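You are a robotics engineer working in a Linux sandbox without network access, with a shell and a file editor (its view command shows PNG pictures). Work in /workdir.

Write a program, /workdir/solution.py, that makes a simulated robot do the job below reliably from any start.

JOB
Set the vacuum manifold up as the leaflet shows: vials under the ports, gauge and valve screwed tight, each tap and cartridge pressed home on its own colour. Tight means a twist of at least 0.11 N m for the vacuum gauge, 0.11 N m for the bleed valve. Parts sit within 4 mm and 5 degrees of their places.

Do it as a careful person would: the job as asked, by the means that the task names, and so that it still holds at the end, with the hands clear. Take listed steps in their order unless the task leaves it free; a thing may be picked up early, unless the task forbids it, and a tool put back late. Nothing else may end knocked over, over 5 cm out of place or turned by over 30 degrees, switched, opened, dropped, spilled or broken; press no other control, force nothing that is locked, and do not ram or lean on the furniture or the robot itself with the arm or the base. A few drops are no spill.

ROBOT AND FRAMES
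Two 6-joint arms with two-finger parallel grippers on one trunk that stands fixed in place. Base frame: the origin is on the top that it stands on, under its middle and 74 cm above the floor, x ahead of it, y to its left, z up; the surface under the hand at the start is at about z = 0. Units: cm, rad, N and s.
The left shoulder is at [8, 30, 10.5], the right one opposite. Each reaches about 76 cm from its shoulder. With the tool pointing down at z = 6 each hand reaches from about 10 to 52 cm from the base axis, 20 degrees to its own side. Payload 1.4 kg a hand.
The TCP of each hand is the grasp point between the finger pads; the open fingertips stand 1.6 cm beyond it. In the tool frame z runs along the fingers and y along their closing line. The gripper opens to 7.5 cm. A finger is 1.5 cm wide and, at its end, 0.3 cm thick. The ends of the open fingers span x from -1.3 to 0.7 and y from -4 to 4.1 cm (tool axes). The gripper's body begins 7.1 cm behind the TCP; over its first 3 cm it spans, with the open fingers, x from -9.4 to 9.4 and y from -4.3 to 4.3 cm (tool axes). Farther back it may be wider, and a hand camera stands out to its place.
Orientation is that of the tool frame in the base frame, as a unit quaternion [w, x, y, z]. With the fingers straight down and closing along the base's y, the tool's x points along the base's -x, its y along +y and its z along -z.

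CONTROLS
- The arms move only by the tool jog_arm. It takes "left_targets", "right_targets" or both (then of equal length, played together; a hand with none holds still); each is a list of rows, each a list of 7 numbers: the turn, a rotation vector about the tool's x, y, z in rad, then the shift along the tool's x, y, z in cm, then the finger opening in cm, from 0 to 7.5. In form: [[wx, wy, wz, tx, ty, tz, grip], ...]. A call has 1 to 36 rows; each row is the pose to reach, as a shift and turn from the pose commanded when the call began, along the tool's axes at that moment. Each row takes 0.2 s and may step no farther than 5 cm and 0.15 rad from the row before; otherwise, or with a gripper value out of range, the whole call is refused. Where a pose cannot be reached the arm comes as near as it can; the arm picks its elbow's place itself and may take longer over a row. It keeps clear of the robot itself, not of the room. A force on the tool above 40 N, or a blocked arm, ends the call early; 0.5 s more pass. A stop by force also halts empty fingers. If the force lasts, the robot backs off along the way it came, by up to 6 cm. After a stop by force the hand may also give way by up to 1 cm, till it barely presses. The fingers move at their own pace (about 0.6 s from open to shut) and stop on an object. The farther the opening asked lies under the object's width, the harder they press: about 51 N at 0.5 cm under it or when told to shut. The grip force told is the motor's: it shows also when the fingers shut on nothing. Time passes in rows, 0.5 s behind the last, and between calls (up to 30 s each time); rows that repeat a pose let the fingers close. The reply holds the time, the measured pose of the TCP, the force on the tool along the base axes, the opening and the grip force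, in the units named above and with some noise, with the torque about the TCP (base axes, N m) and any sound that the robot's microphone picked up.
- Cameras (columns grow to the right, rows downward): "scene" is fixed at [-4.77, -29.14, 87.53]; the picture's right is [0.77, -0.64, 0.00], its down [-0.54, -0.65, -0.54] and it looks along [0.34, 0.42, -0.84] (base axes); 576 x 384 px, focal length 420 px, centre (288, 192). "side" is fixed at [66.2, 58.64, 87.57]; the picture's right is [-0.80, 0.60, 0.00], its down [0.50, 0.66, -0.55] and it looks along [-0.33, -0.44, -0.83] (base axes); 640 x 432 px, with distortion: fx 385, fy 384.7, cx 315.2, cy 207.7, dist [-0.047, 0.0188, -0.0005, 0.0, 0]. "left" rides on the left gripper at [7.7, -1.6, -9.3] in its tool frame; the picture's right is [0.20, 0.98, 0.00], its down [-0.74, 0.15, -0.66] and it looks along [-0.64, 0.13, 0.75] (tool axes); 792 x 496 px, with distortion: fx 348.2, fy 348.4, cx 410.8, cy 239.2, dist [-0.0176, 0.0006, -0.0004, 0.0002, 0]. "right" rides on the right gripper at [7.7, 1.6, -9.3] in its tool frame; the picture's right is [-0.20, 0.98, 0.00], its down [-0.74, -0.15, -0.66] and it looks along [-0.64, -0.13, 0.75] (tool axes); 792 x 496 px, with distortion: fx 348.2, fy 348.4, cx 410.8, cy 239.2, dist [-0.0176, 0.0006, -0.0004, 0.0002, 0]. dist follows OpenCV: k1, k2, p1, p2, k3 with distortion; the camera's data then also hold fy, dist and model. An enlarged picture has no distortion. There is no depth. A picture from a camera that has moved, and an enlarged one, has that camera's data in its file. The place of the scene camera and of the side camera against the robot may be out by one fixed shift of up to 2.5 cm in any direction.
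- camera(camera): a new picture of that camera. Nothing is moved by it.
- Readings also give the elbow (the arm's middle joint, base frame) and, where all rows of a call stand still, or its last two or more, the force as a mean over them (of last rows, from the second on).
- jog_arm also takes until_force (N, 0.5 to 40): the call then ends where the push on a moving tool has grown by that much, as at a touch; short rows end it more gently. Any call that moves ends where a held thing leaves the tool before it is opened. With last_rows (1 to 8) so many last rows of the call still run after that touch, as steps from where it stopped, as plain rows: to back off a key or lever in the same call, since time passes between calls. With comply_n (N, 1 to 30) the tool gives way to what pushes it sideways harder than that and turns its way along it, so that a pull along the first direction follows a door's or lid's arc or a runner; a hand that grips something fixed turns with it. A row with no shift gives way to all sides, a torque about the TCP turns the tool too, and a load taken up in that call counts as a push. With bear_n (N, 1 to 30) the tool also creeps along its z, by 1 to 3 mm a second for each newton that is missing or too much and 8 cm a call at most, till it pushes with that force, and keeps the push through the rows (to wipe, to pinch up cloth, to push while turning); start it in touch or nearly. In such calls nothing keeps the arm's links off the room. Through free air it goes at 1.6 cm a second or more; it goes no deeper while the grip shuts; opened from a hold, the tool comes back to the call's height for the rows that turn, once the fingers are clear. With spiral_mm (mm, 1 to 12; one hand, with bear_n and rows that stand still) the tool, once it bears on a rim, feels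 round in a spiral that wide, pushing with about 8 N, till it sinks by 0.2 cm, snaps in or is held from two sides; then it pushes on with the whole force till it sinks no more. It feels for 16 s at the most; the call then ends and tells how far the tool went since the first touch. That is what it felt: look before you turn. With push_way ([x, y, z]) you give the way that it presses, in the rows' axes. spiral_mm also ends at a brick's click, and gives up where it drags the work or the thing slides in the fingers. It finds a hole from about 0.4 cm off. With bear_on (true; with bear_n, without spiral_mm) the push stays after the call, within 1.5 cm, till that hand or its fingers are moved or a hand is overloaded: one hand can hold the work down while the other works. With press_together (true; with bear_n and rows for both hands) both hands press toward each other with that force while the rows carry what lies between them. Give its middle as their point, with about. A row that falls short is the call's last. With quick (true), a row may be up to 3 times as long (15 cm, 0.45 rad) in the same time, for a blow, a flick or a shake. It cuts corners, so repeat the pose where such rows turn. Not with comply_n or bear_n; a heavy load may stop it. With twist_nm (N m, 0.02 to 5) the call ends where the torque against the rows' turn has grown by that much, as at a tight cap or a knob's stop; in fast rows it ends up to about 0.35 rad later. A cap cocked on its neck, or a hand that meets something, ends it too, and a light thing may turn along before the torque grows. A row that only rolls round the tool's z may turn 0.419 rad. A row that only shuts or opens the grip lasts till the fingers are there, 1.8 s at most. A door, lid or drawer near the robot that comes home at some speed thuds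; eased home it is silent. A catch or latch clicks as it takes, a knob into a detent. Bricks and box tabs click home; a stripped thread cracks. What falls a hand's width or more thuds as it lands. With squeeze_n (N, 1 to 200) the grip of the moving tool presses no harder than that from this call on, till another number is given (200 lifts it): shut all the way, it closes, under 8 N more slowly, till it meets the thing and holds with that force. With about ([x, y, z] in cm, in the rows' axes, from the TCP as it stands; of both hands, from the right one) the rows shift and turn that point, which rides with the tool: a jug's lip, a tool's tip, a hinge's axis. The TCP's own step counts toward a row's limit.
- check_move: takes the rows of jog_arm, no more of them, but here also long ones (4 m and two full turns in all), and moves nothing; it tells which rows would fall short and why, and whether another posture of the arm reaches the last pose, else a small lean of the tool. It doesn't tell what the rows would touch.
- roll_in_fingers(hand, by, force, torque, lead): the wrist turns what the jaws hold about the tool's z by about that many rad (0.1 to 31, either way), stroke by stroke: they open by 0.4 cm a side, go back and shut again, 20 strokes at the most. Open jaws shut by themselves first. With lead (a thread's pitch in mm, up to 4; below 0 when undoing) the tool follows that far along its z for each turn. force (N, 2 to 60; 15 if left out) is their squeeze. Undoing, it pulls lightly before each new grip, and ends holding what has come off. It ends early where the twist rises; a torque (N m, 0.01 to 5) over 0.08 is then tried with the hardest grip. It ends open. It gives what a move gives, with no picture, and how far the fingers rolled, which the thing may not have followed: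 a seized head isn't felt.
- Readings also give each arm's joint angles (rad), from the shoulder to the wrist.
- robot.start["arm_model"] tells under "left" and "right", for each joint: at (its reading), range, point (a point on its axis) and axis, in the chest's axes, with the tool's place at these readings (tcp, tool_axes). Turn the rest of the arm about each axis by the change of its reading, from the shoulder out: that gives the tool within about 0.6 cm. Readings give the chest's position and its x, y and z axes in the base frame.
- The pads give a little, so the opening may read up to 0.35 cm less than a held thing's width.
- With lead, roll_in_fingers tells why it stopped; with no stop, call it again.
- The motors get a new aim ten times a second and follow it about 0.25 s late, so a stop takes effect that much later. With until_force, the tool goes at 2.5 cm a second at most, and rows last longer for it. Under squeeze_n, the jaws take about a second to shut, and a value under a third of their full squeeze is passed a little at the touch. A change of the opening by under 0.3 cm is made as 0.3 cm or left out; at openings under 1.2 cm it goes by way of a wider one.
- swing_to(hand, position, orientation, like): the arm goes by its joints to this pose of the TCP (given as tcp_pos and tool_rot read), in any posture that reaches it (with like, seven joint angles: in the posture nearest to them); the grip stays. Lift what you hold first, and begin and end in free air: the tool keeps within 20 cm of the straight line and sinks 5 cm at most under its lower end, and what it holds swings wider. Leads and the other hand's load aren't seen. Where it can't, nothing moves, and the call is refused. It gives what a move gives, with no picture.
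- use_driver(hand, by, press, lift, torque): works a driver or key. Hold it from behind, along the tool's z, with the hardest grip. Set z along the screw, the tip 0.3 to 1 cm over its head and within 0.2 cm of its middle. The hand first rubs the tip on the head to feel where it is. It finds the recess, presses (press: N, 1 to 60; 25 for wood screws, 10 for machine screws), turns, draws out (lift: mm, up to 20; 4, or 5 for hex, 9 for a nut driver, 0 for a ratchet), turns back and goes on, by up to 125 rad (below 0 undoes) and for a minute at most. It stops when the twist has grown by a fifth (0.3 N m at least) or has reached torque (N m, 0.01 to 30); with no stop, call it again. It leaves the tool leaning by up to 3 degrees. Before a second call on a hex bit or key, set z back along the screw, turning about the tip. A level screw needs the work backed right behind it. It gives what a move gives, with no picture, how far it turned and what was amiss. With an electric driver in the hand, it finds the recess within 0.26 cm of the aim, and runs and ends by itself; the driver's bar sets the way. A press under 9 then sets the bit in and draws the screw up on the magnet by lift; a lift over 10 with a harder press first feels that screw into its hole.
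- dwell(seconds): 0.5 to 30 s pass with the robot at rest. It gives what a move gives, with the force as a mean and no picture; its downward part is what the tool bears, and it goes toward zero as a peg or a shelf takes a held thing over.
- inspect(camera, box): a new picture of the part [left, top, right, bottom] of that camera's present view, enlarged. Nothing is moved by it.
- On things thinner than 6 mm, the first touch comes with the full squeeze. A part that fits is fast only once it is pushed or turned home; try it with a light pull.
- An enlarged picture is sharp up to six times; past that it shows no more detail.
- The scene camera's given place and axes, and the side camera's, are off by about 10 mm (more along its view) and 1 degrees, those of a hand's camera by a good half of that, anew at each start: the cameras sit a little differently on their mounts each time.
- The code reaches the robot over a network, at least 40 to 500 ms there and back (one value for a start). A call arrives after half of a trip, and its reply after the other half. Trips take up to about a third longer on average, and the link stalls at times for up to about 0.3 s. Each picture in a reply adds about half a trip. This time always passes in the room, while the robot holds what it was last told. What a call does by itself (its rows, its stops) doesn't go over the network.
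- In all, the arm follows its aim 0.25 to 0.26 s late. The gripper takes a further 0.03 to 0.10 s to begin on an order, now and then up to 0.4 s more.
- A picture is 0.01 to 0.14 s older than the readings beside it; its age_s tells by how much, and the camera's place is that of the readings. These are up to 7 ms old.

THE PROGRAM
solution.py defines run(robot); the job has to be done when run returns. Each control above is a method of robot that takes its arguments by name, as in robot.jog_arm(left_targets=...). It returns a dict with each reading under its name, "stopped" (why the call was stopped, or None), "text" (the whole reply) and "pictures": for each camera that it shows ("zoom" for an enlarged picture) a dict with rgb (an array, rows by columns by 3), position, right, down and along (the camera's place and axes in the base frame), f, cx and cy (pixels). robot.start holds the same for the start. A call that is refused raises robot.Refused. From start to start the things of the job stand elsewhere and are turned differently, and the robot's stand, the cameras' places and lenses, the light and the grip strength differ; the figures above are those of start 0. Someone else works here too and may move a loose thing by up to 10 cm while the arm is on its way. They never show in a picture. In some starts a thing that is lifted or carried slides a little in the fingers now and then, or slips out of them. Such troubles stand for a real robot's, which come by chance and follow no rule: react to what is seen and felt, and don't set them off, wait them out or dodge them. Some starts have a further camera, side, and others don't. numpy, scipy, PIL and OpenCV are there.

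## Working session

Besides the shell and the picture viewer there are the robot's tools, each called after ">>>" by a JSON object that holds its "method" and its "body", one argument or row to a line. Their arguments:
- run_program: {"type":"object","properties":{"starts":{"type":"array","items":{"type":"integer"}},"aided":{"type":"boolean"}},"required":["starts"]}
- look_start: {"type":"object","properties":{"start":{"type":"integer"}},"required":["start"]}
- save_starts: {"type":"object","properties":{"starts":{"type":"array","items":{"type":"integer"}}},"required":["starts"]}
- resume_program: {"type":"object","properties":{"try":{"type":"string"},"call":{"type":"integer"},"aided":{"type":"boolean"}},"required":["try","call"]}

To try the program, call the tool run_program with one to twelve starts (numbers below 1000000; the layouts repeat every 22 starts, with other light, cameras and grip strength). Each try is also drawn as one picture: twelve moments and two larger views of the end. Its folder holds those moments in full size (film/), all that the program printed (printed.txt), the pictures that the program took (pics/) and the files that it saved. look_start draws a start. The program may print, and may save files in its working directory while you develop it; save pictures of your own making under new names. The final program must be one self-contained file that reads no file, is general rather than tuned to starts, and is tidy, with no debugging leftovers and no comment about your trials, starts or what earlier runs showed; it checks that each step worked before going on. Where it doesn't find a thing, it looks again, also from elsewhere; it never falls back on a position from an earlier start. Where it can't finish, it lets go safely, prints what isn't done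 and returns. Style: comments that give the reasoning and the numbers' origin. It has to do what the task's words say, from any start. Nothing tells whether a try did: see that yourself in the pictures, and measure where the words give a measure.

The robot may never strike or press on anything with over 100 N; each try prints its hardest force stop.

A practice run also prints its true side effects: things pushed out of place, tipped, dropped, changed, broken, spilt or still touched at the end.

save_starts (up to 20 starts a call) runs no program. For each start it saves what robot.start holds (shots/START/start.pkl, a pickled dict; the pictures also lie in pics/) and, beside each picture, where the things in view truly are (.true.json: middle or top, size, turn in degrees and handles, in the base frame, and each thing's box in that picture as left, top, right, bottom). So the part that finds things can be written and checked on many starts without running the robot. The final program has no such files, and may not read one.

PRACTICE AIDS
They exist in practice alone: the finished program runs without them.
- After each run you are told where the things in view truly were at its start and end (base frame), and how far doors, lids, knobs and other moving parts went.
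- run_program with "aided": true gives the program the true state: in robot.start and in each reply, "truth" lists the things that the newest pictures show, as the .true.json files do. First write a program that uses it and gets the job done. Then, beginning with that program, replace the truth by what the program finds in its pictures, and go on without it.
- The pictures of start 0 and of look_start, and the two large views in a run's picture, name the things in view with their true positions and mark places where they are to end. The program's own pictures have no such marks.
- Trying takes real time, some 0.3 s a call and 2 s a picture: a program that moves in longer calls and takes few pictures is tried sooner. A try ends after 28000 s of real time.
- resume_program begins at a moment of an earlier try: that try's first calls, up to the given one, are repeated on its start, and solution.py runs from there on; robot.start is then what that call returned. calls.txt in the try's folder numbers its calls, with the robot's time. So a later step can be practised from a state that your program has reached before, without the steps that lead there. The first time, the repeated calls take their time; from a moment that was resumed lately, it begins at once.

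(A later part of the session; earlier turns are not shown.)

```bash
cd /workdir; cut -c1-330 runs/013_start4/log.txt
```

```text
[502 t0 c1 p1] PLAN valve 4.4
[505 t784 c1 p2] take valve left slant 77 width 2.64 open 4.4 askew 0 score 0.74 77 moved [ 0.04 -0.08  0.  ] at [42.08 32.46  1.14]
[510 t791 c1 p2]    close on [-0.05 -0.07  0.23] [-0.04 -0.02  0.19] spare 0.9
[511 t792 c1 p2]    opening 2.34 want 2.64
[513 t794 c1 p3]    in hand 0.7 54 [-0.1  -2.6   0.3  -0.03  0.   -0.03] opening 2.34
[516 t811 c1 p3]    post right  546 84 worth 1.14 far 30 up 0.22
[519 t812 c1 p5]    measure [(0.77, 53, 0), (0.62, 104, 0), (0.57, 355, 7), (0.55, 62, 0)] grip [ 0.2  -1.5   0.    0.15  0.01  0.02] base [ 0.2   0.4   0.1   0.09  0.03 -0.  ] cam [ 0.6   0.5  -0.2   0.06  0.21  0.02] 
        offset [-0.09  0.11  1.97] tilt [-0.  -1.2] yaw 111.3 doubt [0.05 0.04 0.03]
[521 t815 c1 p5]    peck 0 start [0.02 0.   0.02] left [-0.04  0.03  0.31] force [-1.4 -1.6  7.9]
[523 t815 c1 p7]    measure [(0.82, 44, 0), (0.59, 95, 0), (0.54, 284, 4), (0.65, 55, 0)] grip [ 0.3  -0.2   0.    0.01  0.02 -0.03] base [-0.1   0.1   0.2  -0.06 -0.01  0.01] cam [ 0.3   0.4   0.2  -0.04  0.3  -0.04] 
        offset [0.03 0.05 0.34] tilt [ 0.3 -0.6] yaw 110.8 doubt [0.05 0.04 0.02]
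[524 t818 c1 p7]    turned 1.1 [-0.07  0.3   0.34] [-7.8  3.6  0.9]
[527 t822 c2 p7]    strokes left 2.21 10.0
[531 t838 c2 p7]    post right  553 87 worth 0.94 far 29 up 0.22
[533 t838 c2 p9]    measure [(0.91, 76, 1), (0.53, 49, 1), (0.49, 148, 0), (0.6, 89, 7)] grip [-1.9   1.5  -0.   -0.03  0.13  0.03] base [ 0.1   0.1   0.1  -0.12  0.28  0.03] cam [-0.3   0.1   0.2   0.14 -0.09 -0.08] 
        offset [ 0.07 -0.01  0.35] tilt [-1.5  1. ] yaw 53.8 doubt [0.06 0.04 0.03]
[537 t846 c2 p9]    friction [0.07 0.11 0.07]
[544 t863 c2 p9]    stroke 1 squeeze 20 open 2.52 twist [ 0.03 -0.05  0.02] force [ 5.  -1.3  4.5] 
[548 t865 c2 p11]    measure [(0.82, 77, 1), (0.72, 72, 1), (0.55, 163, 1), (0.43, 89, 1)] grip [-0.1  -1.    0.   -0.02  0.13 -0.19] base [-0.1   0.2   0.3  -0.07  0.05 -0.21] cam [-0.2   0.2   0.   -0.04 -0.1   0.04] 
        offset [ 0.03 -0.01  0.37] tilt [-2.4  0.1] yaw 53.5 doubt [0.06 0.04 0.03]
[554 t881 c2 p11]    stroke 2 squeeze 20 open 2.48 twist [0.04 0.01 0.02] force [ 3.1 -1.2  4.7] 
[558 t883 c2 p13]    measure [(0.81, 77, 0), (0.75, 67, 0), (0.51, 171, 1), (0.51, 91, 1)] grip [ 1.   -0.1  -0.   -0.01  0.04 -0.07] base [-0.    0.1   0.2   0.01 -0.01 -0.04] cam [-0.1   0.2  -0.1  -0.1  -0.04  0.05] 
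        offset [-0.02  0.02  0.34] tilt [-1.7 -0.6] yaw 53.3 doubt [0.05 0.04 0.03]
[565 t900 c3 p13]    stroke 3 squeeze 20 open 2.34 twist [0.02 0.01 0.03] force [ 5.3 -1.6  6.5] 
[569 t902 c3 p15]    measure [(0.82, 78, 0), (0.79, 61, 0), (0.51, 170, 0), (0.63, 89, 2)] grip [ 1.4   0.3   0.   -0.03 -0.02 -0.02] base [-0.1   0.   -0.1   0.03 -0.06  0.05] cam [-0.    0.1  -0.2   0.   -0.04  0.06] 
        offset [-0.05  0.04  0.27] tilt [-0.5 -1.2] yaw 53.4 doubt [0.05 0.04 0.03]
[574 t916 c3 p15]    stroke 4 squeeze 20 open 2.34 twist [-0.01  0.01  0.03] force [ 2.7 -2.7  3.5] 
[578 t918 c3 p17]    measure [(0.87, 78, 0), (0.77, 60, 0), (0.51, 177, 0), (0.59, 88, 0)] grip [ 0.2   0.4   0.   -0.06  0.   -0.03] base [-0.    0.   -0.1  -0.01 -0.05 -0.02] cam [ 0.    0.1  -0.1  -0.16  0.03  0.01] 
        offset [-0.09  0.04  0.25] tilt [-0.1 -1.1] yaw 53.5 doubt [0.05 0.03 0.03]
[583 t932 c3 p17]    stroke 5 squeeze 20 open 2.34 twist [ 0.   -0.02  0.01] force [ 4.9 -1.9  4.9] 
[587 t935 c3 p19]    measure [(0.92, 79, 1), (0.78, 55, 0), (0.49, 179, 1), (0.61, 87, 0)] grip [ 1.1   0.4  -0.   -0.03 -0.1  -0.03] base [ 0.    0.1  -0.3   0.1  -0.1   0.03] cam [-0.1   0.   -0.1  -0.18  0.04 -0.02] 
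        offset [-0.13  0.06  0.19] tilt [ 1.  -1.4] yaw 53.9 doubt [0.05 0.03 0.03]
[594 t951 c3 p19]    stroke 6 squeeze 20 open 2.42 twist [ 0.06 -0.01  0.06] force [ 4.4 -1.2  5.6] 
[598 t953 c3 p21]    measure [(0.91, 78, 0), (0.78, 59, 0), (0.51, 179, 1), (0.6, 87, 1)] grip [-0.1   0.4   0.    0.02  0.01 -0.12] base [-0.    0.    0.1  -0.04  0.05 -0.04] cam [-0.1   0.1  -0.1  -0.05  0.02  0.04] 
        offset [-0.09  0.03  0.11] tilt [ 1.1 -1. ] yaw 53.8 doubt [0.05 0.04 0.03]
[603 t967 c3 p21]    stroke 7 squeeze 20 open 2.48 twist [ 0.05 -0.02  0.02] force [ 5.6 -1.8  4. ] 
[607 t970 c3 p23]    measure [(0.91, 79, 0), (0.8, 55, 0), (0.45, 175, 0), (0.54, 87, 0)] grip [-0.1  -0.5   0.   -0.04  0.01 -0.04] base [ 0.1   0.    0.   -0.04 -0.05  0.  ] cam [ 0.1   0.    0.   -0.12  0.01  0.04] 
        offset [-0.08  0.05  0.07] tilt [ 0.6 -1.2] yaw 53.8 doubt [0.05 0.04 0.03]
[613 t986 c4 p23]    stroke 8 squeeze 20 open 2.42 twist [ 0.05  0.01 -0.03] force [ 6.3 -2.3  4.3] 
[617 t988 c4 p25]    measure [(0.89, 79, 0), (0.8, 54, 0), (0.51, 183, 0), (0.71, 87, 2)] grip [ 0.1   0.6   0.   -0.02 -0.03 -0.04] base [-0.   -0.   -0.2   0.   -0.01  0.05] cam [ 0.    0.   -0.1   0.08  0.05  0.04] 
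        offset [-0.07  0.03 -0.02] tilt [ 1.1 -0.9] yaw 54.0 doubt [0.05 0.04 0.02]
[622 t1004 c4 p25]    stroke 9 squeeze 20 open 2.52 twist [0.14 0.09 0.15] force [ 6.1 -2.9  3.9] 
[626 t1006 c4 p27]    measure [(0.89, 79, 0), (0.8, 55, 0), (0.41, 179, 1), (0.66, 87, 2)] grip [ 0.1   0.2  -0.    0.04 -0.04 -0.01] base [ 0.    0.1  -0.2   0.06  0.    0.  ] cam [-0.1   0.2   0.1   0.06  0.01  0.05] 
        offset [-0.07  0.04 -0.02] tilt [ 1.2 -0.8] yaw 54.2 doubt [0.05 0.03 0.03]
[630 t1020 c4 p27] STOPPED jog_arm stopped in row 7 (left hand): the held thing left the tool; the commanded pose is now the measured one
[633 t1024 c4 p27] TROUBLE the left arm stopped: stopped in row 7 (left hand): the held thing left the tool; the commanded pose is now the measured one
[633 t1024 c4 p27]    strokes left 2.99 10.0
[635 t1035 c4 p27]    post right  507 64 worth 0.74 far 34 up 0.28
[637 t1035 c5 p29]    measure [(0.83, 69, 1), (0.75, 55, 0), (0.59, 236, 2), (0.54, 70, 1)] grip [ 0.8  -1.6   0.   -0.12 -0.03 -0.06] base [ 0.3   0.1   0.1  -0.08 -0.18 -0.01] cam [ 0.3  -0.1   0.1   0.06 -0.11 -0.17] 
        offset [-0.04  0.1  -0.08] tilt [ 0.7 -2.3] yaw 54.0 doubt [0.06 0.04 0.04]
[641 t1045 c5 p29]    friction [0.05 0.08 0.05]
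[647 t1063 c5 p29]    stroke 1 squeeze 20 open 2.24 twist [0.23 0.04 0.13] force [-6.2  0.9  0. ] 
[651 t1065 c5 p31]    measure [(0.85, 80, 0), (0.81, 84, 0), (0.69, 144, 1), (0.0, 0, 0)] grip [-1.    1.4   0.    0.03  0.    0.15] base [ 0.1  -0.1  -0.5   0.11  0.07  0.06] cam [ 0.2  -0.   -0.2   0.05 -0.1  -0.21] 
        offset [-0.13  0.05  0.01] tilt [ 0.9 -0.4] yaw 54.6 doubt [0.09 0.05 0.08]
[656 t1082 c5 p31]    stroke 2 squeeze 25.0 open 2.27 twist [0.33 0.1  0.14] force [-5.3  2.3  0. ] 
[660 t1085 c5 p33]    measure [(0.79, 80, 0), (0.81, 70, 0), (0.57, 160, 2), (0.55, 22, 0)] grip [-0.2   0.    0.   -0.   -0.   -0.03] base [ 0.1  -0.1  -0.1  -0.1   0.05  0.04] cam [ 0.2   0.   -0.2   0.12 -0.18 -0.31] 
        offset [-0.04 -0.01 -0.05] tilt [ 0.9 -0.2] yaw 54.7 doubt [0.06 0.05 0.04]
[665 t1101 c5 p33]    stroke 3 squeeze 31.25 open 2.34 twist [0.33 0.13 0.01] force [-3.1  4.8 -1. ] 
[669 t1104 c5 p35]    measure [(0.78, 81, 0), (0.82, 49, 0), (0.53, 178, 2), (0.74, 35, 2)] grip [ 0.5   0.5   0.   -0.   -0.07  0.02] base [ 0.1  -0.    0.4   0.11 -0.05  0.09] cam [ 0.1   0.1   0.    0.14 -0.12 -0.38] 
        offset [-0.08 -0.   -0.13] tilt [ 1.6 -0. ] yaw 54.3 doubt [0.06 0.04 0.03]
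[674 t1120 c5 p35]    stroke 4 squeeze 39.0625 open 2.27 twist [0.39 0.08 0.11] force [-3.6  4.5  0.2] 
[678 t1122 c5 p37]    measure [(0.78, 79, 5), (0.78, 64, 2), (0.57, 160, 3), (0.77, 22, 0)] grip [-0.8   2.4  -0.    0.21  0.06  0.03] base [-0.1  -0.1   0.2   0.1   0.31 -0.03] cam [-0.1   0.    0.    0.08 -0.19 -0.38] 
        offset [-0.12 -0.1  -0.06] tilt [2.5 2.3] yaw 54.1 doubt [0.06 0.04 0.03]
[683 t1138 c5 p37] STOPPED jog_arm stopped in row 9 (left hand): the held thing left the tool; the commanded pose is now the measured one
[686 t1142 c5 p37] TROUBLE the left arm stopped: stopped in row 9 (left hand): the held thing left the tool; the commanded pose is now the measured one
[686 t1142 c6 p37]    strokes left 2.6 30.0
[690 t1161 c6 p37]    post right  517 59 worth 0.75 far 39 up 0.2
[692 t1161 c6 p39]    measure [(0.73, 83, 3), (0.67, 54, 3), (0.48, 251, 1), (0.57, 81, 3)] grip [-1.8  -3.4   0.   -0.09  0.04  0.09] base [-0.2   0.    0.8  -0.41  0.02 -0.01] cam [ 0.1   0.1   0.2  -0.12  0.07 -0.07] 
        offset [ 0.21 -0.17  0.04] tilt [-1.   0.5] yaw 53.4 doubt [0.06 0.04 0.04]
[696 t1170 c6 p39]    friction [0.02 0.09 0.05]
[703 t1187 c6 p39] STOPPED jog_arm stopped in row 3 (left hand): the held thing left the tool; the commanded pose is now the measured one
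[706 t1191 c6 p39] TROUBLE the left arm stopped: stopped in row 3 (left hand): the held thing left the tool; the commanded pose is now the measured one
[706 t1191 c6 p39] PLAN green tap 3.5
[709 t1199 c6 p40] take green tap left slant 56 width 1.12 open 2.9 askew 0 score 0.88 85 moved [ 0.12 -0.2   0.05] at [  9.14 -15.49   0.38]
[712 t1204 c6 p40]    close on [-0.05  0.01 -0.01] [-0.05  0.01 -0.01] spare 0.9
[713 t1205 c6 p40]    opening 1.08 want 1.12
[715 t1207 c6 p41]    in hand 0.7 27 [ 0.1  -1.    0.2   0.01  0.01 -0.05] opening 1.08
[717 t1217 c7 p41]    post right  555 93 worth 1.14 far 29 up 0.29
[720 t1218 c7 p43]    measure [(0.43, 30, 0), (0.74, 159, 1), (0.48, 265, 1), (0.9, 41, 3)] grip [-2.5  -0.5  -0.3  -0.03 -0.05  0.26] base [-0.2   0.1  -0.5   0.22  0.04 -0.09] cam [-0.    0.1   0.   -0.16 -0.01  0.04] 
        offset [-0.2   0.02  2.55] tilt [1.7 0.7] yaw -76.4 doubt [0.04 0.06 0.04]
[723 t1223 c7 p43]    peck 0 start [ 0.04 -0.04  0.23] left [-0.23 -0.21  0.47] force [-1.8 -0.6  7.4]
[725 t1223 c7 p45]    measure [(0.66, 41, 0), (0.62, 92, 1), (0.52, 205, 2), (0.18, 39, 0)] grip [ 2.    1.    0.   -0.05  0.1   0.  ] base [-0.2   0.1  -0.1  -0.01 -0.19  0.02] cam [-0.2   0.2   0.1  -0.28 -0.07 -0.1 ] 
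        offset [-0.11 -0.03  0.4 ] tilt [-0.3 -0.6] yaw -76.0 doubt [0.09 0.05 0.14]
[727 t1227 c7 p45]    press 16 [-0.7  -0.12  0.47] [-8.3, -1.1, 16.1] 
[729 t1227 c7 p47]    measure [(0.49, 45, 0), (0.7, 103, 1), (0.52, 198, 3), (0.07, 59, 0)] grip [-0.2  -0.4   0.2   0.09 -0.14  0.06] base [-0.2   0.1  -0.3  -0.18  0.06  0.03] cam [ 0.1   0.2   0.3  -0.33 -0.05 -0.1 ] 
        offset [-0.59 -0.36  0.49] tilt [6.1 4.5] yaw -77.6 doubt [0.15 0.08 0.19]
[733 t1231 c8 p49]    measure [(0.4, 67, 2), (0.59, 106, 0), (0.49, 223, 5), (0.01, 70, 0)] grip [-3.2  -0.7   0.2  -0.01  0.05 -0.29] base [-0.1   0.1  -0.2   0.03  0.12 -0.  ] cam [ 0.1   0.2   0.4  -0.37 -0.17 -0.1 ] 
        offset [-0.64 -0.42  0.21] tilt [8.9 5.8] yaw -77.2 doubt [0.1  0.09 0.24]
[733 t1231 c8 p49] TROUBLE the green tap does not sit in its place
[733 t1231 c8 p49] PLAN green tap 2.4
[736 t1238 c8 p50] take green tap left slant 30 width 1.12 open 2.9 askew 0 score 0.32 88 moved [-0.01 -0.01 -0.  ] at [29.84 19.95 13.58]
[736 t1238 c8 p50] TROUBLE the green tap is not where it was seen
[743 t1254 c9 p53] parts [] 0
[745 t1258 c9 p54] take green tap left slant 30 width 1.12 open 2.9 askew 0 score 0.67 63 moved [-0.07 -0.18 -0.03] at [29.63 20.08 13.82]
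[748 t1263 c9 p54]    close on [-0.13  0.09  0.  ] [-0.01 -0.02  0.02] spare 0.9
[749 t1264 c9 p54]    opening 1.08 want 1.12
[750 t1269 c10 p54]    post right  557 103 worth 0.98 far 25 up 0.29
[752 t1273 c10 p54]    press 16 [-0.35 -0.    0.5 ] [-3.3, 0.9, 18.7] 
[754 t1273 c10 p56]    measure [(0.4, 30, 0), (0.64, 201, 1), (0.59, 202, 3), (0.58, 53, 1)] grip [ 1.8   2.4   0.1  -0.08  0.1  -0.15] base [ 0.2   0.3   0.7  -0.12 -0.07  0.06] cam [ 0.1   0.1   0.3  -0.23  0.17 -0.26] 
        offset [-0.14  0.03  0.25] tilt [ 1.7 -2.8] yaw -138.1 doubt [0.08 0.05 0.04]
[756 t1277 c10 p56]    press 22 [-0.43  0.1   0.21] [-5.3, 2.3, 22.5] 
[758 t1277 c10 p58]    measure [(0.47, 32, 0), (0.67, 198, 0), (0.59, 203, 2), (0.36, 53, 0)] grip [ 0.7  -0.1  -0.1   0.01  0.06 -0.02] base [ 0.1   0.2  -0.   -0.03  0.07 -0.02] cam [-0.    0.    0.3  -0.22  0.13 -0.22] 
        offset [-0.37 -0.03  0.2 ] tilt [ 5.7 -3.8] yaw -138.4 doubt [0.08 0.05 0.04]
[762 t1281 c10 p60]    measure [(0.38, 64, 0), (0.66, 172, 0), (0.61, 204, 3), (0.19, 79, 0)] grip [ 1.7  -0.8   0.3   0.    0.02 -0.06] base [ 0.    0.1   0.    0.03 -0.09 -0.02] cam [-0.1  -0.    0.3  -0.26  0.18 -0.21] 
        offset [-0.4   0.06  0.16] tilt [ 5.1 -2. ] yaw -137.8 doubt [0.12 0.07 0.12]
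[762 t1281 c10 p60] TROUBLE the green tap does not sit in its place
[762 t1281 c10 p60] PLAN green cartridge 2.4
[766 t1290 c10 p61] take green cartridge left slant 65 width 1.6 open 3.4 askew 0 score 0.84 124 moved [ 0.09  0.   -0.01] at [52.41 16.46  0.85]
[772 t1298 c10 p61]    close on [ 0.06 -0.06  0.1 ] [ 0.12 -0.06  0.02] spare 0.9
[773 t1299 c10 p61]    opening 1.44 want 1.6
[775 t1301 c10 p62]    in hand 0.85 81 [-0.4   0.3  -0.5   0.14  0.02 -0.01] opening 1.44
[777 t1313 c11 p62]    post right  606 95 worth 1.24 far 27 up 0.22
[780 t1314 c11 p64]    measure [(0.76, 82, 0), (0.68, 219, 1), (0.27, 26, 0), (0.53, 218, 1), (0.18, 82, 0), (0.78, 115, 8)] grip [ 0.1   1.3  -0.1  -0.14 -0.    0.06] base [ 0.2   0.2  -0.1  -0.08 -0.04 -0.24] cam [-0.   -0.2   0.    0.17 -0.09  0.18] 
        offset [-0.1  -0.12  2.11] tilt [ 2.  -0.2] yaw -13.3 doubt [0.06 0.06 0.04]
[785 t1320 c11 p64]    peck 0 start [0.05 0.02 0.25] left [ 0.17 -0.02  0.58] force [-1.7 -0.3  6.8]
[787 t1320 c11 p66]    measure [(0.73, 83, 0), (0.62, 220, 4), (0.06, 17, 0), (0.5, 201, 2), (0.21, 85, 0), (0.88, 104, 6)] grip [-0.   -0.   -0.1   0.02 -0.01 -0.02] base [ 0.1  -0.1   0.7   0.15  0.25 -0.05] cam [-0.   -0.   -0.3   0.14 -0.14  0.11] 
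        offset [0.2  0.02 0.56] tilt [-1.9  0.7] yaw -13.3 doubt [0.06 0.05 0.04]
[789 t1324 c11 p66]    peck 1 start [ 0.   -0.03  0.14] left [ 0.16 -0.07  0.6 ] force [-1.1 -0.5  6.8]
[791 t1324 c11 p68]    measure [(0.76, 82, 0), (0.62, 219, 1), (0.04, 23, 0), (0.48, 201, 2), (0.18, 89, 0), (0.94, 112, 6)] grip [ 0.2  -0.    0.    0.01  0.01 -0.01] base [ 0.   -0.    0.1  -0.02 -0.01 -0.04] cam [-0.1  -0.   -0.4   0.15 -0.15  0.19] 
        offset [ 0.16 -0.01  0.53] tilt [-2.4  0.2] yaw -13.5 doubt [0.06 0.05 0.04]
[793 t1328 c11 p68]    peck 2 start [0.   0.01 0.19] left [ 0.08 -0.05  0.57] force [-0.3  0.2  7. ]
[795 t1328 c12 p70]    measure [(0.79, 82, 0), (0.64, 223, 1), (0.0, 19, 0), (0.48, 200, 2), (0.16, 89, 0), (0.87, 110, 5)] grip [ 0.1   0.1  -0.    0.    0.   -0.02] base [ 0.   -0.1   0.    0.04 -0.01 -0.  ] cam [-0.1   0.1  -0.4   0.12 -0.12  0.18] 
        offset [ 0.11 -0.01  0.51] tilt [-2.1  0.4] yaw -13.6 doubt [0.06 0.05 0.04]
[797 t1332 c12 p70]    peck 3 start [0.01 0.06 0.16] left [ 0.4  -0.03  0.63] force [-0.7  1.4  6.4]
[799 t1332 c12 p72]    measure [(0.81, 81, 0), (0.61, 216, 1), (0.0, 28, 0), (0.48, 197, 3), (0.16, 88, 0), (0.85, 118, 5)] grip [-0. -0. -0.  0. -0. -0.] base [-0.    0.    0.1  -0.06 -0.01 -0.02] cam [-0.1   0.1  -0.4   0.17 -0.13  0.2 ] 
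        offset [ 0.41 -0.03  0.61] tilt [-3.  -0.8] yaw -13.7 doubt [0.06 0.05 0.04]
[801 t1336 c12 p72]    peck 4 start [-0.02  0.04  0.15] left [-0.15  0.02  0.56] force [0.3 0.2 6.2]
[803 t1336 c12 p74]    measure [(0.79, 82, 0), (0.63, 223, 2), (0.0, 14, 0), (0.48, 208, 2), (0.13, 86, 0), (0.91, 113, 5)] grip [ 0.1   0.1   0.   -0.    0.01 -0.01] base [ 0.   -0.1  -0.    0.07  0.01  0.03] cam [-0.1   0.1  -0.4   0.1  -0.16  0.17] 
        offset [-0.15  0.03  0.55] tilt [-2.4 -0.1] yaw -14.0 doubt [0.06 0.05 0.04]
[808 t1343 c12 p74]    peck 5 start [-0.05  0.04 -0.06] left [ 0.13 -0.15  0.49] force [-0.6  0.8  5.6]
[810 t1343 c12 p76]    measure [(0.77, 82, 0), (0.62, 221, 2), (0.04, 23, 0), (0.47, 203, 2), (0.16, 89, 0), (0.86, 106, 5)] grip [-0.   -0.1  -0.   -0.   -0.    0.01] base [ 0.    0.   -0.2  -0.07 -0.11 -0.02] cam [-0.1   0.   -0.3   0.16 -0.06  0.17] 
        offset [ 0.1  -0.15  0.53] tilt [-2.1  0.5] yaw -13.5 doubt [0.06 0.05 0.04]
[813 t1348 c12 p76]    peck 6 start [ 0.06 -0.04  0.16] left [0.09 0.04 0.6 ] force [0.8 0.1 6.6]
[815 t1348 c13 p78]    measure [(0.78, 82, 0), (0.62, 224, 3), (0.05, 19, 0), (0.48, 203, 2), (0.12, 85, 0), (0.85, 103, 4)] grip [-0.    0.   -0.    0.   -0.01 -0.01] base [ 0.1  -0.    0.1   0.08  0.11  0.03] cam [-0.2   0.1  -0.4   0.12 -0.14  0.13] 
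        offset [0.12 0.1  0.55] tilt [-1.8  1. ] yaw -13.5 doubt [0.06 0.05 0.04]
[821 t1355 c13 p78]    peck 7 start [-0.01  0.09  0.04] left [-0.14 -0.16  0.59] force [-0.5  0.3  5.2]
[823 t1355 c13 p80]    measure [(0.79, 82, 0), (0.63, 226, 2), (0.0, 17, 0), (0.5, 210, 2), (0.23, 84, 0), (0.85, 105, 5)] grip [-0.    0.1  -0.   -0.01 -0.01 -0.  ] base [ 0.   -0.   -0.2  -0.08 -0.09 -0.01] cam [-0.2   0.   -0.3   0.17 -0.11  0.16] 
        offset [-0.13 -0.11  0.56] tilt [-1.9  1.1] yaw -13.5 doubt [0.06 0.05 0.04]
[824 t1357 c13 p80] TROUBLE the green cartridge does not go in
[825 t1358 c13 p80]    post right stays 633 90 worth 1.79 far 28 up 0.25
[827 t1358 c13 p82]    measure [(0.75, 81, 0), (0.67, 212, 1), (0.0, 26, 0), (0.48, 214, 1), (0.11, 95, 0), (0.85, 113, 3)] grip [-0.    0.   -0.    0.01 -0.01 -0.02] base [-0.1   0.1  -0.1   0.02 -0.06  0.07] cam [-0.1  -0.   -0.4   0.11 -0.12  0.15] 
        offset [ 0.15 -0.29  2.12] tilt [0.5 1.4] yaw -13.0 doubt [0.07 0.06 0.04]
[830 t1363 c13 p82]    peck 0 start [ 0.03  0.   -0.18] left [ 0.16 -0.13  0.49] force [-1.1 -0.8  4. ]
[832 t1363 c14 p84]    measure [(0.76, 83, 0), (0.61, 219, 1), (0.05, 20, 0), (0.49, 205, 2), (0.23, 84, 0), (0.9, 115, 8)] grip [ 0.2  -0.2   0.1  -0.01  0.02  0.05] base [ 0.    0.    0.2   0.02  0.09 -0.08] cam [-0.1   0.1  -0.3   0.14 -0.16  0.18] 
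        offset [ 0.18 -0.05  0.53] tilt [-2.6  0.3] yaw -13.7 doubt [0.06 0.05 0.04]
[834 t1367 c14 p84]    peck 1 start [-0.   -0.04  0.24] left [ 0.14 -0.08  0.59] force [-1.1  1.2  6.8]
[836 t1367 c14 p86]    measure [(0.8, 82, 0), (0.63, 220, 2), (0.0, 19, 0), (0.5, 206, 2), (0.13, 86, 0), (0.82, 104, 5)] grip [-0.    0.2  -0.    0.01 -0.01 -0.03] base [-0.   -0.1   0.1   0.03  0.07  0.03] cam [-0.2   0.   -0.4   0.14 -0.16  0.15] 
        offset [ 0.14 -0.04  0.54] tilt [-1.8  0.8] yaw -13.4 doubt [0.06 0.05 0.04]
[839 t1372 c14 p86]    peck 2 start [-0.01  0.06  0.23] left [ 0.05 -0.1   0.58] force [-1.2  1.2  6.1]
[841 t1372 c14 p88]    measure [(0.8, 82, 0), (0.63, 220, 1), (0.0, 21, 0), (0.49, 206, 3), (0.18, 89, 0), (0.81, 104, 4)] grip [ 0.   -0.2  -0.    0.03  0.   -0.  ] base [ 0.   -0.   -0.   -0.05 -0.06 -0.01] cam [-0.1   0.1  -0.4   0.18 -0.13  0.16] 
        offset [ 0.07 -0.04  0.54] tilt [-2.   0.9] yaw -13.6 doubt [0.06 0.05 0.04]
[843 t1376 c14 p88]    peck 3 start [ 0.05 -0.02  0.09] left [ 0.18 -0.01  0.5 ] force [-0.6  0.7  7.7]
[845 t1376 c14 p90]    measure [(0.77, 83, 0), (0.62, 223, 2), (0.05, 22, 0), (0.49, 205, 3), (0.16, 88, 0), (0.87, 107, 5)] grip [-0.    0.1  -0.   -0.01 -0.   -0.  ] base [ 0.   -0.    0.1   0.04  0.04  0.  ] cam [-0.2   0.   -0.5   0.16 -0.16  0.15] 
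        offset [0.19 0.01 0.54] tilt [-1.8  0.3] yaw -13.7 doubt [0.06 0.05 0.04]
[850 t1383 c14 p90]    peck 4 start [-0.01 -0.05  0.13] left [-0.08  0.05  0.58] force [ 0.5 -0.5  6.1]
[852 t1383 c15 p92]    measure [(0.8, 82, 0), (0.65, 223, 1), (0.0, 17, 0), (0.5, 212, 3), (0.15, 85, 0), (0.88, 104, 5)] grip [-0.  0. -0. -0. -0. -0.] base [ 0.   -0.   -0.1  -0.01  0.    0.  ] cam [-0.1   0.1  -0.4   0.17 -0.17  0.15] 
        offset [-0.1   0.09  0.55] tilt [-1.8  0.8] yaw -13.6 doubt [0.06 0.05 0.04]
[854 t1386 c15 p92]    peck 5 start [0.04 0.04 0.09] left [ 0.1  -0.19  0.52] force [-1.1  1.8  6.3]
[856 t1386 c15 p94]    measure [(0.75, 83, 0), (0.64, 217, 1), (0.05, 21, 0), (0.5, 206, 3), (0.15, 89, 0), (0.83, 107, 5)] grip [-0.    0.1  -0.   -0.01 -0.    0.  ] base [ 0.   -0.    0.   -0.05 -0.05 -0.01] cam [-0.2   0.1  -0.5   0.19 -0.15  0.15] 
        offset [ 0.09 -0.14  0.51] tilt [-1.5  0.8] yaw -13.4 doubt [0.06 0.05 0.04]
[858 t1390 c15 p94]    peck 6 start [ 0.01 -0.05  0.1 ] left [0.1  0.01 0.57] force [0.6 0.4 7. ]
[860 t1390 c15 p96]    measure [(0.77, 82, 0), (0.62, 221, 1), (0.0, 21, 0), (0.47, 205, 3), (0.11, 88, 0), (0.83, 104, 5)] grip [ 0.   -0.   -0.    0.01  0.    0.  ] base [-0.   -0.    0.    0.05  0.04 -0.  ] cam [-0.2   0.1  -0.4   0.16 -0.18  0.14] 
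        offset [0.14 0.06 0.53] tilt [-1.9  0.7] yaw -13.5 doubt [0.06 0.05 0.04]
[862 t1394 c15 p96]    peck 7 start [ 0.05 -0.03  0.07] left [-0.05 -0.06  0.54] force [-0.4  0.7  6.2]
[864 t1394 c15 p98]    measure [(0.77, 82, 0), (0.62, 224, 1), (0.0, 16, 0), (0.49, 212, 3), (0.13, 86, 0), (0.84, 104, 5)] grip [ 0.  0. -0. -0.  0. -0.] base [ 0.   -0.    0.   -0.01  0.01 -0.01] cam [-0.2   0.1  -0.5   0.16 -0.19  0.16] 
        offset [-0.06 -0.    0.52] tilt [-1.8  1.1] yaw -13.4 doubt [0.06 0.05 0.04]
[865 t1396 c15 p98] TROUBLE the green cartridge does not go in
[865 t1396 c16 p98] stage green cartridge 8 cost 4.1 [21.5  55.68  0.98]
[868 t1406 c16 p99]    in hand 0.83 81 [ 0.1   1.6  -0.    0.01 -0.01  0.01] opening 1.44
[871 t1411 c16 p99] PLAN green cartridge 2.5
[874 t1416 c16 p100] take green cartridge left slant 42 width 1.6 open 3.4 askew 0 score 0.81 108 moved [-0.18  0.15 -0.08] at [21.5  55.68  0.98]
[876 t1420 c16 p100]    close on [-0.07 -0.05 -0.07] [-0.07 -0.05 -0.07] spare 0.9
[877 t1421 c16 p100]    opening 1.36 want 1.6
[879 t1423 c16 p101]    in hand 0.74 53 [-0.   -0.3   0.5  -0.09  0.03 -0.06] opening 1.36
[879 t1423 c16 p101] stage green cartridge 8 cost 3.5 [11.5  48.18  0.98]
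[881 t1428 c16 p102]    in hand 0.72 53 [ 0.2  -1.    0.4  -0.06  0.01  0.11] opening 1.36
[884 t1434 c17 p102] Traceback (most recent call last):
  File "solution.py", line 32, in safe
    try: f(*a)
         ~^^^^
  File "solution.py", line 16, in spiral
    tool=S.putting(arm,part).tool[0]
         ~~~~~~~~~^^^^^^^^^^
  File "/workdir/src/m_job.py", line 137, in putting
    return Options(self.world, arm, part, place.pose, False, place.lift, extra=poor_view)
  File "/workdir/src/g_plan.py", line 202, in __init__
    grips = present_grip(thing) if held else GRIPS[thing.kind]
            ~~~~~~~~~~~~^^^^^^^
  File "/workdir/src/g_plan.py", line 189, in present_grip
    M = turn(EZ, np.arctan2(M[0, 1], M[1, 1]) * is_round) @ M
                            ~^^^^^^
TypeError: 'NoneType' object is not subscriptable

[884 t1434 c17 p102] PLAN blue cartridge 26.2
[886 t1438 c17 p103] take blue cartridge right slant 90 width 1.6 open 2.4 askew 0 score 0.94 125 moved [ 0.04 -0.01 -0.07] at [26.68 -8.77  0.88]
[893 t1447 c17 p103]    close on [-0.   -0.52  0.1 ] [-0.13 -0.25  0.11] spare 0.4
[894 t1448 c17 p103]    opening 1.44 want 1.6
[896 t1450 c17 p104]    in hand 0.81 48 [ 0.1  -0.3   0.2  -0.13 -0.02  0.  ] opening 1.44
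[897 t1455 c27 p104] Traceback (most recent call last):
  File "/workdir/src/j_survey.py", line 48, in reach
    travel(self.world, arm, M, opening)
    ~~~~~~^^^^^^^^^^^^^^^^^^^^^^^^^^^^^
  File "/workdir/src/g_plan.py", line 103, in travel
    across = route(world, arm, up[-1], down[0], widest)
  File "/workdir/src/g_plan.py", line 77, in route
    raise NoWay(f"no free way for the {arm.side} arm")
f_arm.NoWay: no free way for the right arm

During handling of the above exception, another exception occurred:

Traceback (most recent call last):
  File "solution.py", line 32, in safe
    try: f(*a)
         ~^^^^
  File "solution.py", line 17, in spiral
    tool,hover=S.line_up(arm,tool); tool=S.aim_for(arm,tool); foot=inv(part.grip)[:3,3]
               ~~~~~~~~~^^^^^^^^^^
  File "/workdir/src/l_fit.py", line 148, in line_up
    self.reach(arm, shift(0, 0, place.lift) @ tool)
    ~~~~~~~~~~^^^^^^^^^^^^^^^^^^^^^^^^^^^^^^^^^^^^^
  File "/workdir/src/j_survey.py", line 53, in reach
    travel(self.world, arm, M, opening)
    ~~~~~~^^^^^^^^^^^^^^^^^^^^^^^^^^^^^
  File "/workdir/src/g_plan.py", line 103, in travel
    across = route(world, arm, up[-1], down[0], widest)
  File "/workdir/src/g_plan.py", line 77, in route
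    raise NoWay(f"no free way for the {arm.side} arm")
f_arm.NoWay: no free way for the right arm
```

View /workdir/runs/013_start4/film.png

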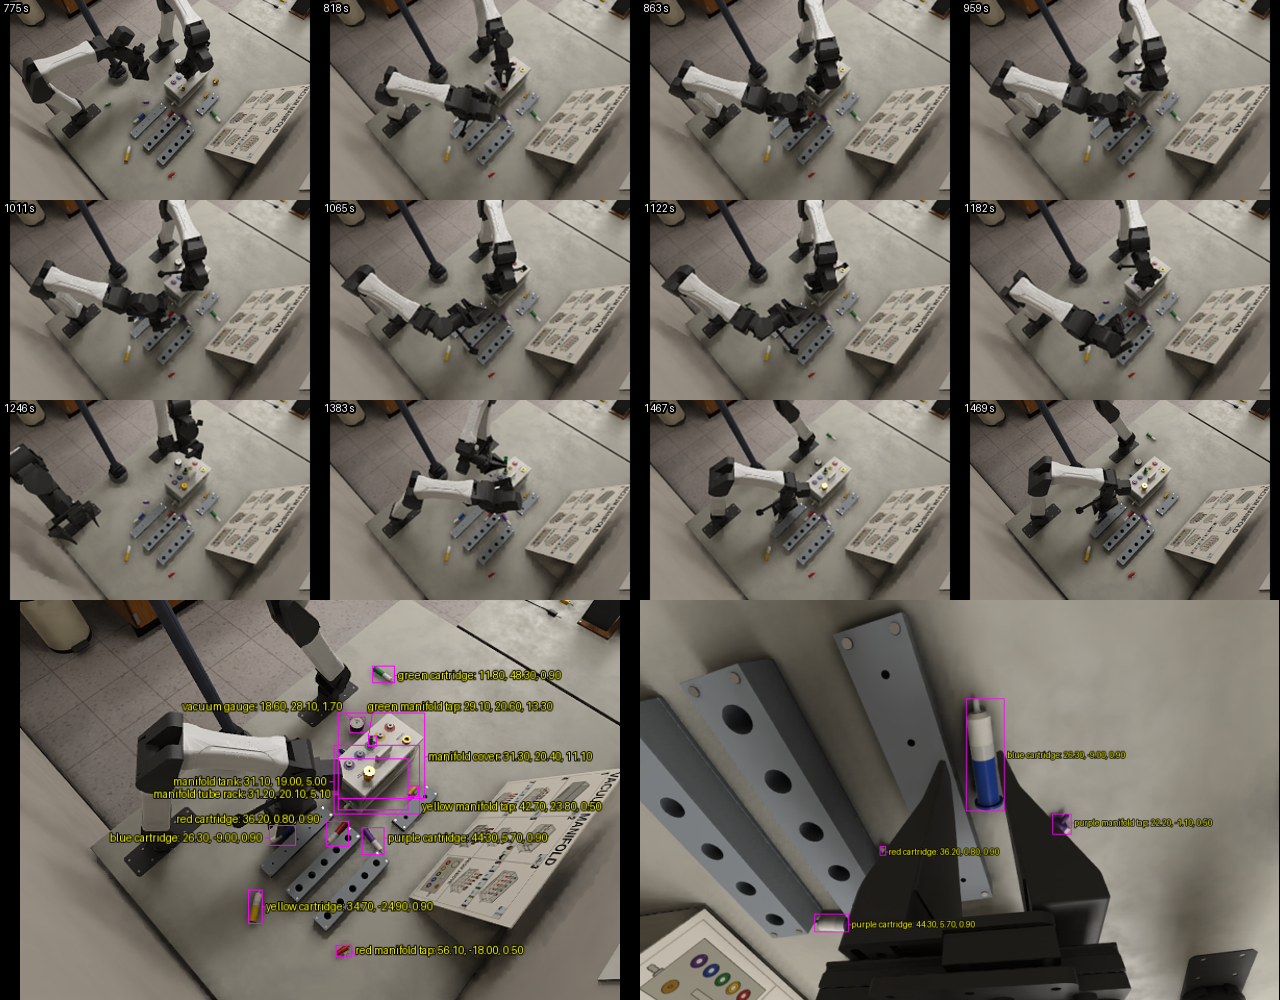

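```bash
cd /workdir/dev; cat tv.py; rm -f ../v/*.png; python tv.py 013_start4 725,729,733,754,758,762 4; ls ../runs/012_start4 ../runs/013_start4 | grep -v pkl; tail -5 ../runs/012_start4/printed.txt
```

```text
# tv.py RUN first last [cols] : sheet of the traced fits of calls first..last
from sv import *
import c_shapes as C
def shape(name):
    w=name.split(); 
    if w[0] in COLOURS: return getattr(C,w[1]+'_shape')(COLOURS[w[0]])
    return getattr(C,w[0]+'_shape')()
def traces(run):
    with open(f'/workdir/runs/{run}/trace.pkl','rb') as f:
        while True:
            try: yield pickle.load(f)
            except EOFError: return
def pic(d): p=Picture.__new__(Picture); p.__dict__.update(d); return p
if __name__=='__main__':
    run=sys.argv[1]; want=[]
    for a in sys.argv[2].split(','): want+=range(int(a.split('-')[0]),int(a.split('-')[-1])+1)
    cols=int(sys.argv[3]) if len(sys.argv)>3 else 2; k=1.5/cols if cols>1 else 1; G={}
    for call,tag,d,items in traces(run):
        if call in want: G.setdefault(call,[pic(d),[],[]]); G[call][1]+=items; G[call][2].append(tag)
    ims=[]
    for call,(p,items,tags) in G.items():
        im=cv2.resize(p.rgb[...,::-1],None,fx=k,fy=k,interpolation=cv2.INTER_AREA)
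        for name,M in items if len(sys.argv)<5 else ():
            o=Outline(p,shape(name),M)
            if len(o.uv):
                off,ok=o.match(max(2,.1*o.scale))
                for u,g,f in zip(o.uv,ok,off): cv2.circle(im,tuple((u*k*16).round().astype(int).tolist()),14,(0,255,0) if g and abs(f)<max(1,.05*o.scale) else (255,0,255),-1,cv2.LINE_AA,4)
        ims.append(label(cv2.resize(im,(int(792*k),int(496*k))),f'{call} {p.side} '+'; '.join(tags)))
    os.system('rm -f /workdir/v/a.png'); sheet(ims,cols)
../runs/012_start4:
calls.txt
film
film.png
log.txt
pics
printed.txt
solution.py

../runs/013_start4:
calls.txt
film
film.png
log.txt
pics
printed.txt
solution.py
```

```bash
cd /workdir/dev; python tv.py 013_start4 724,725,728,729,757,758,786,787 2; ls ../v
```

```text
a.png
```

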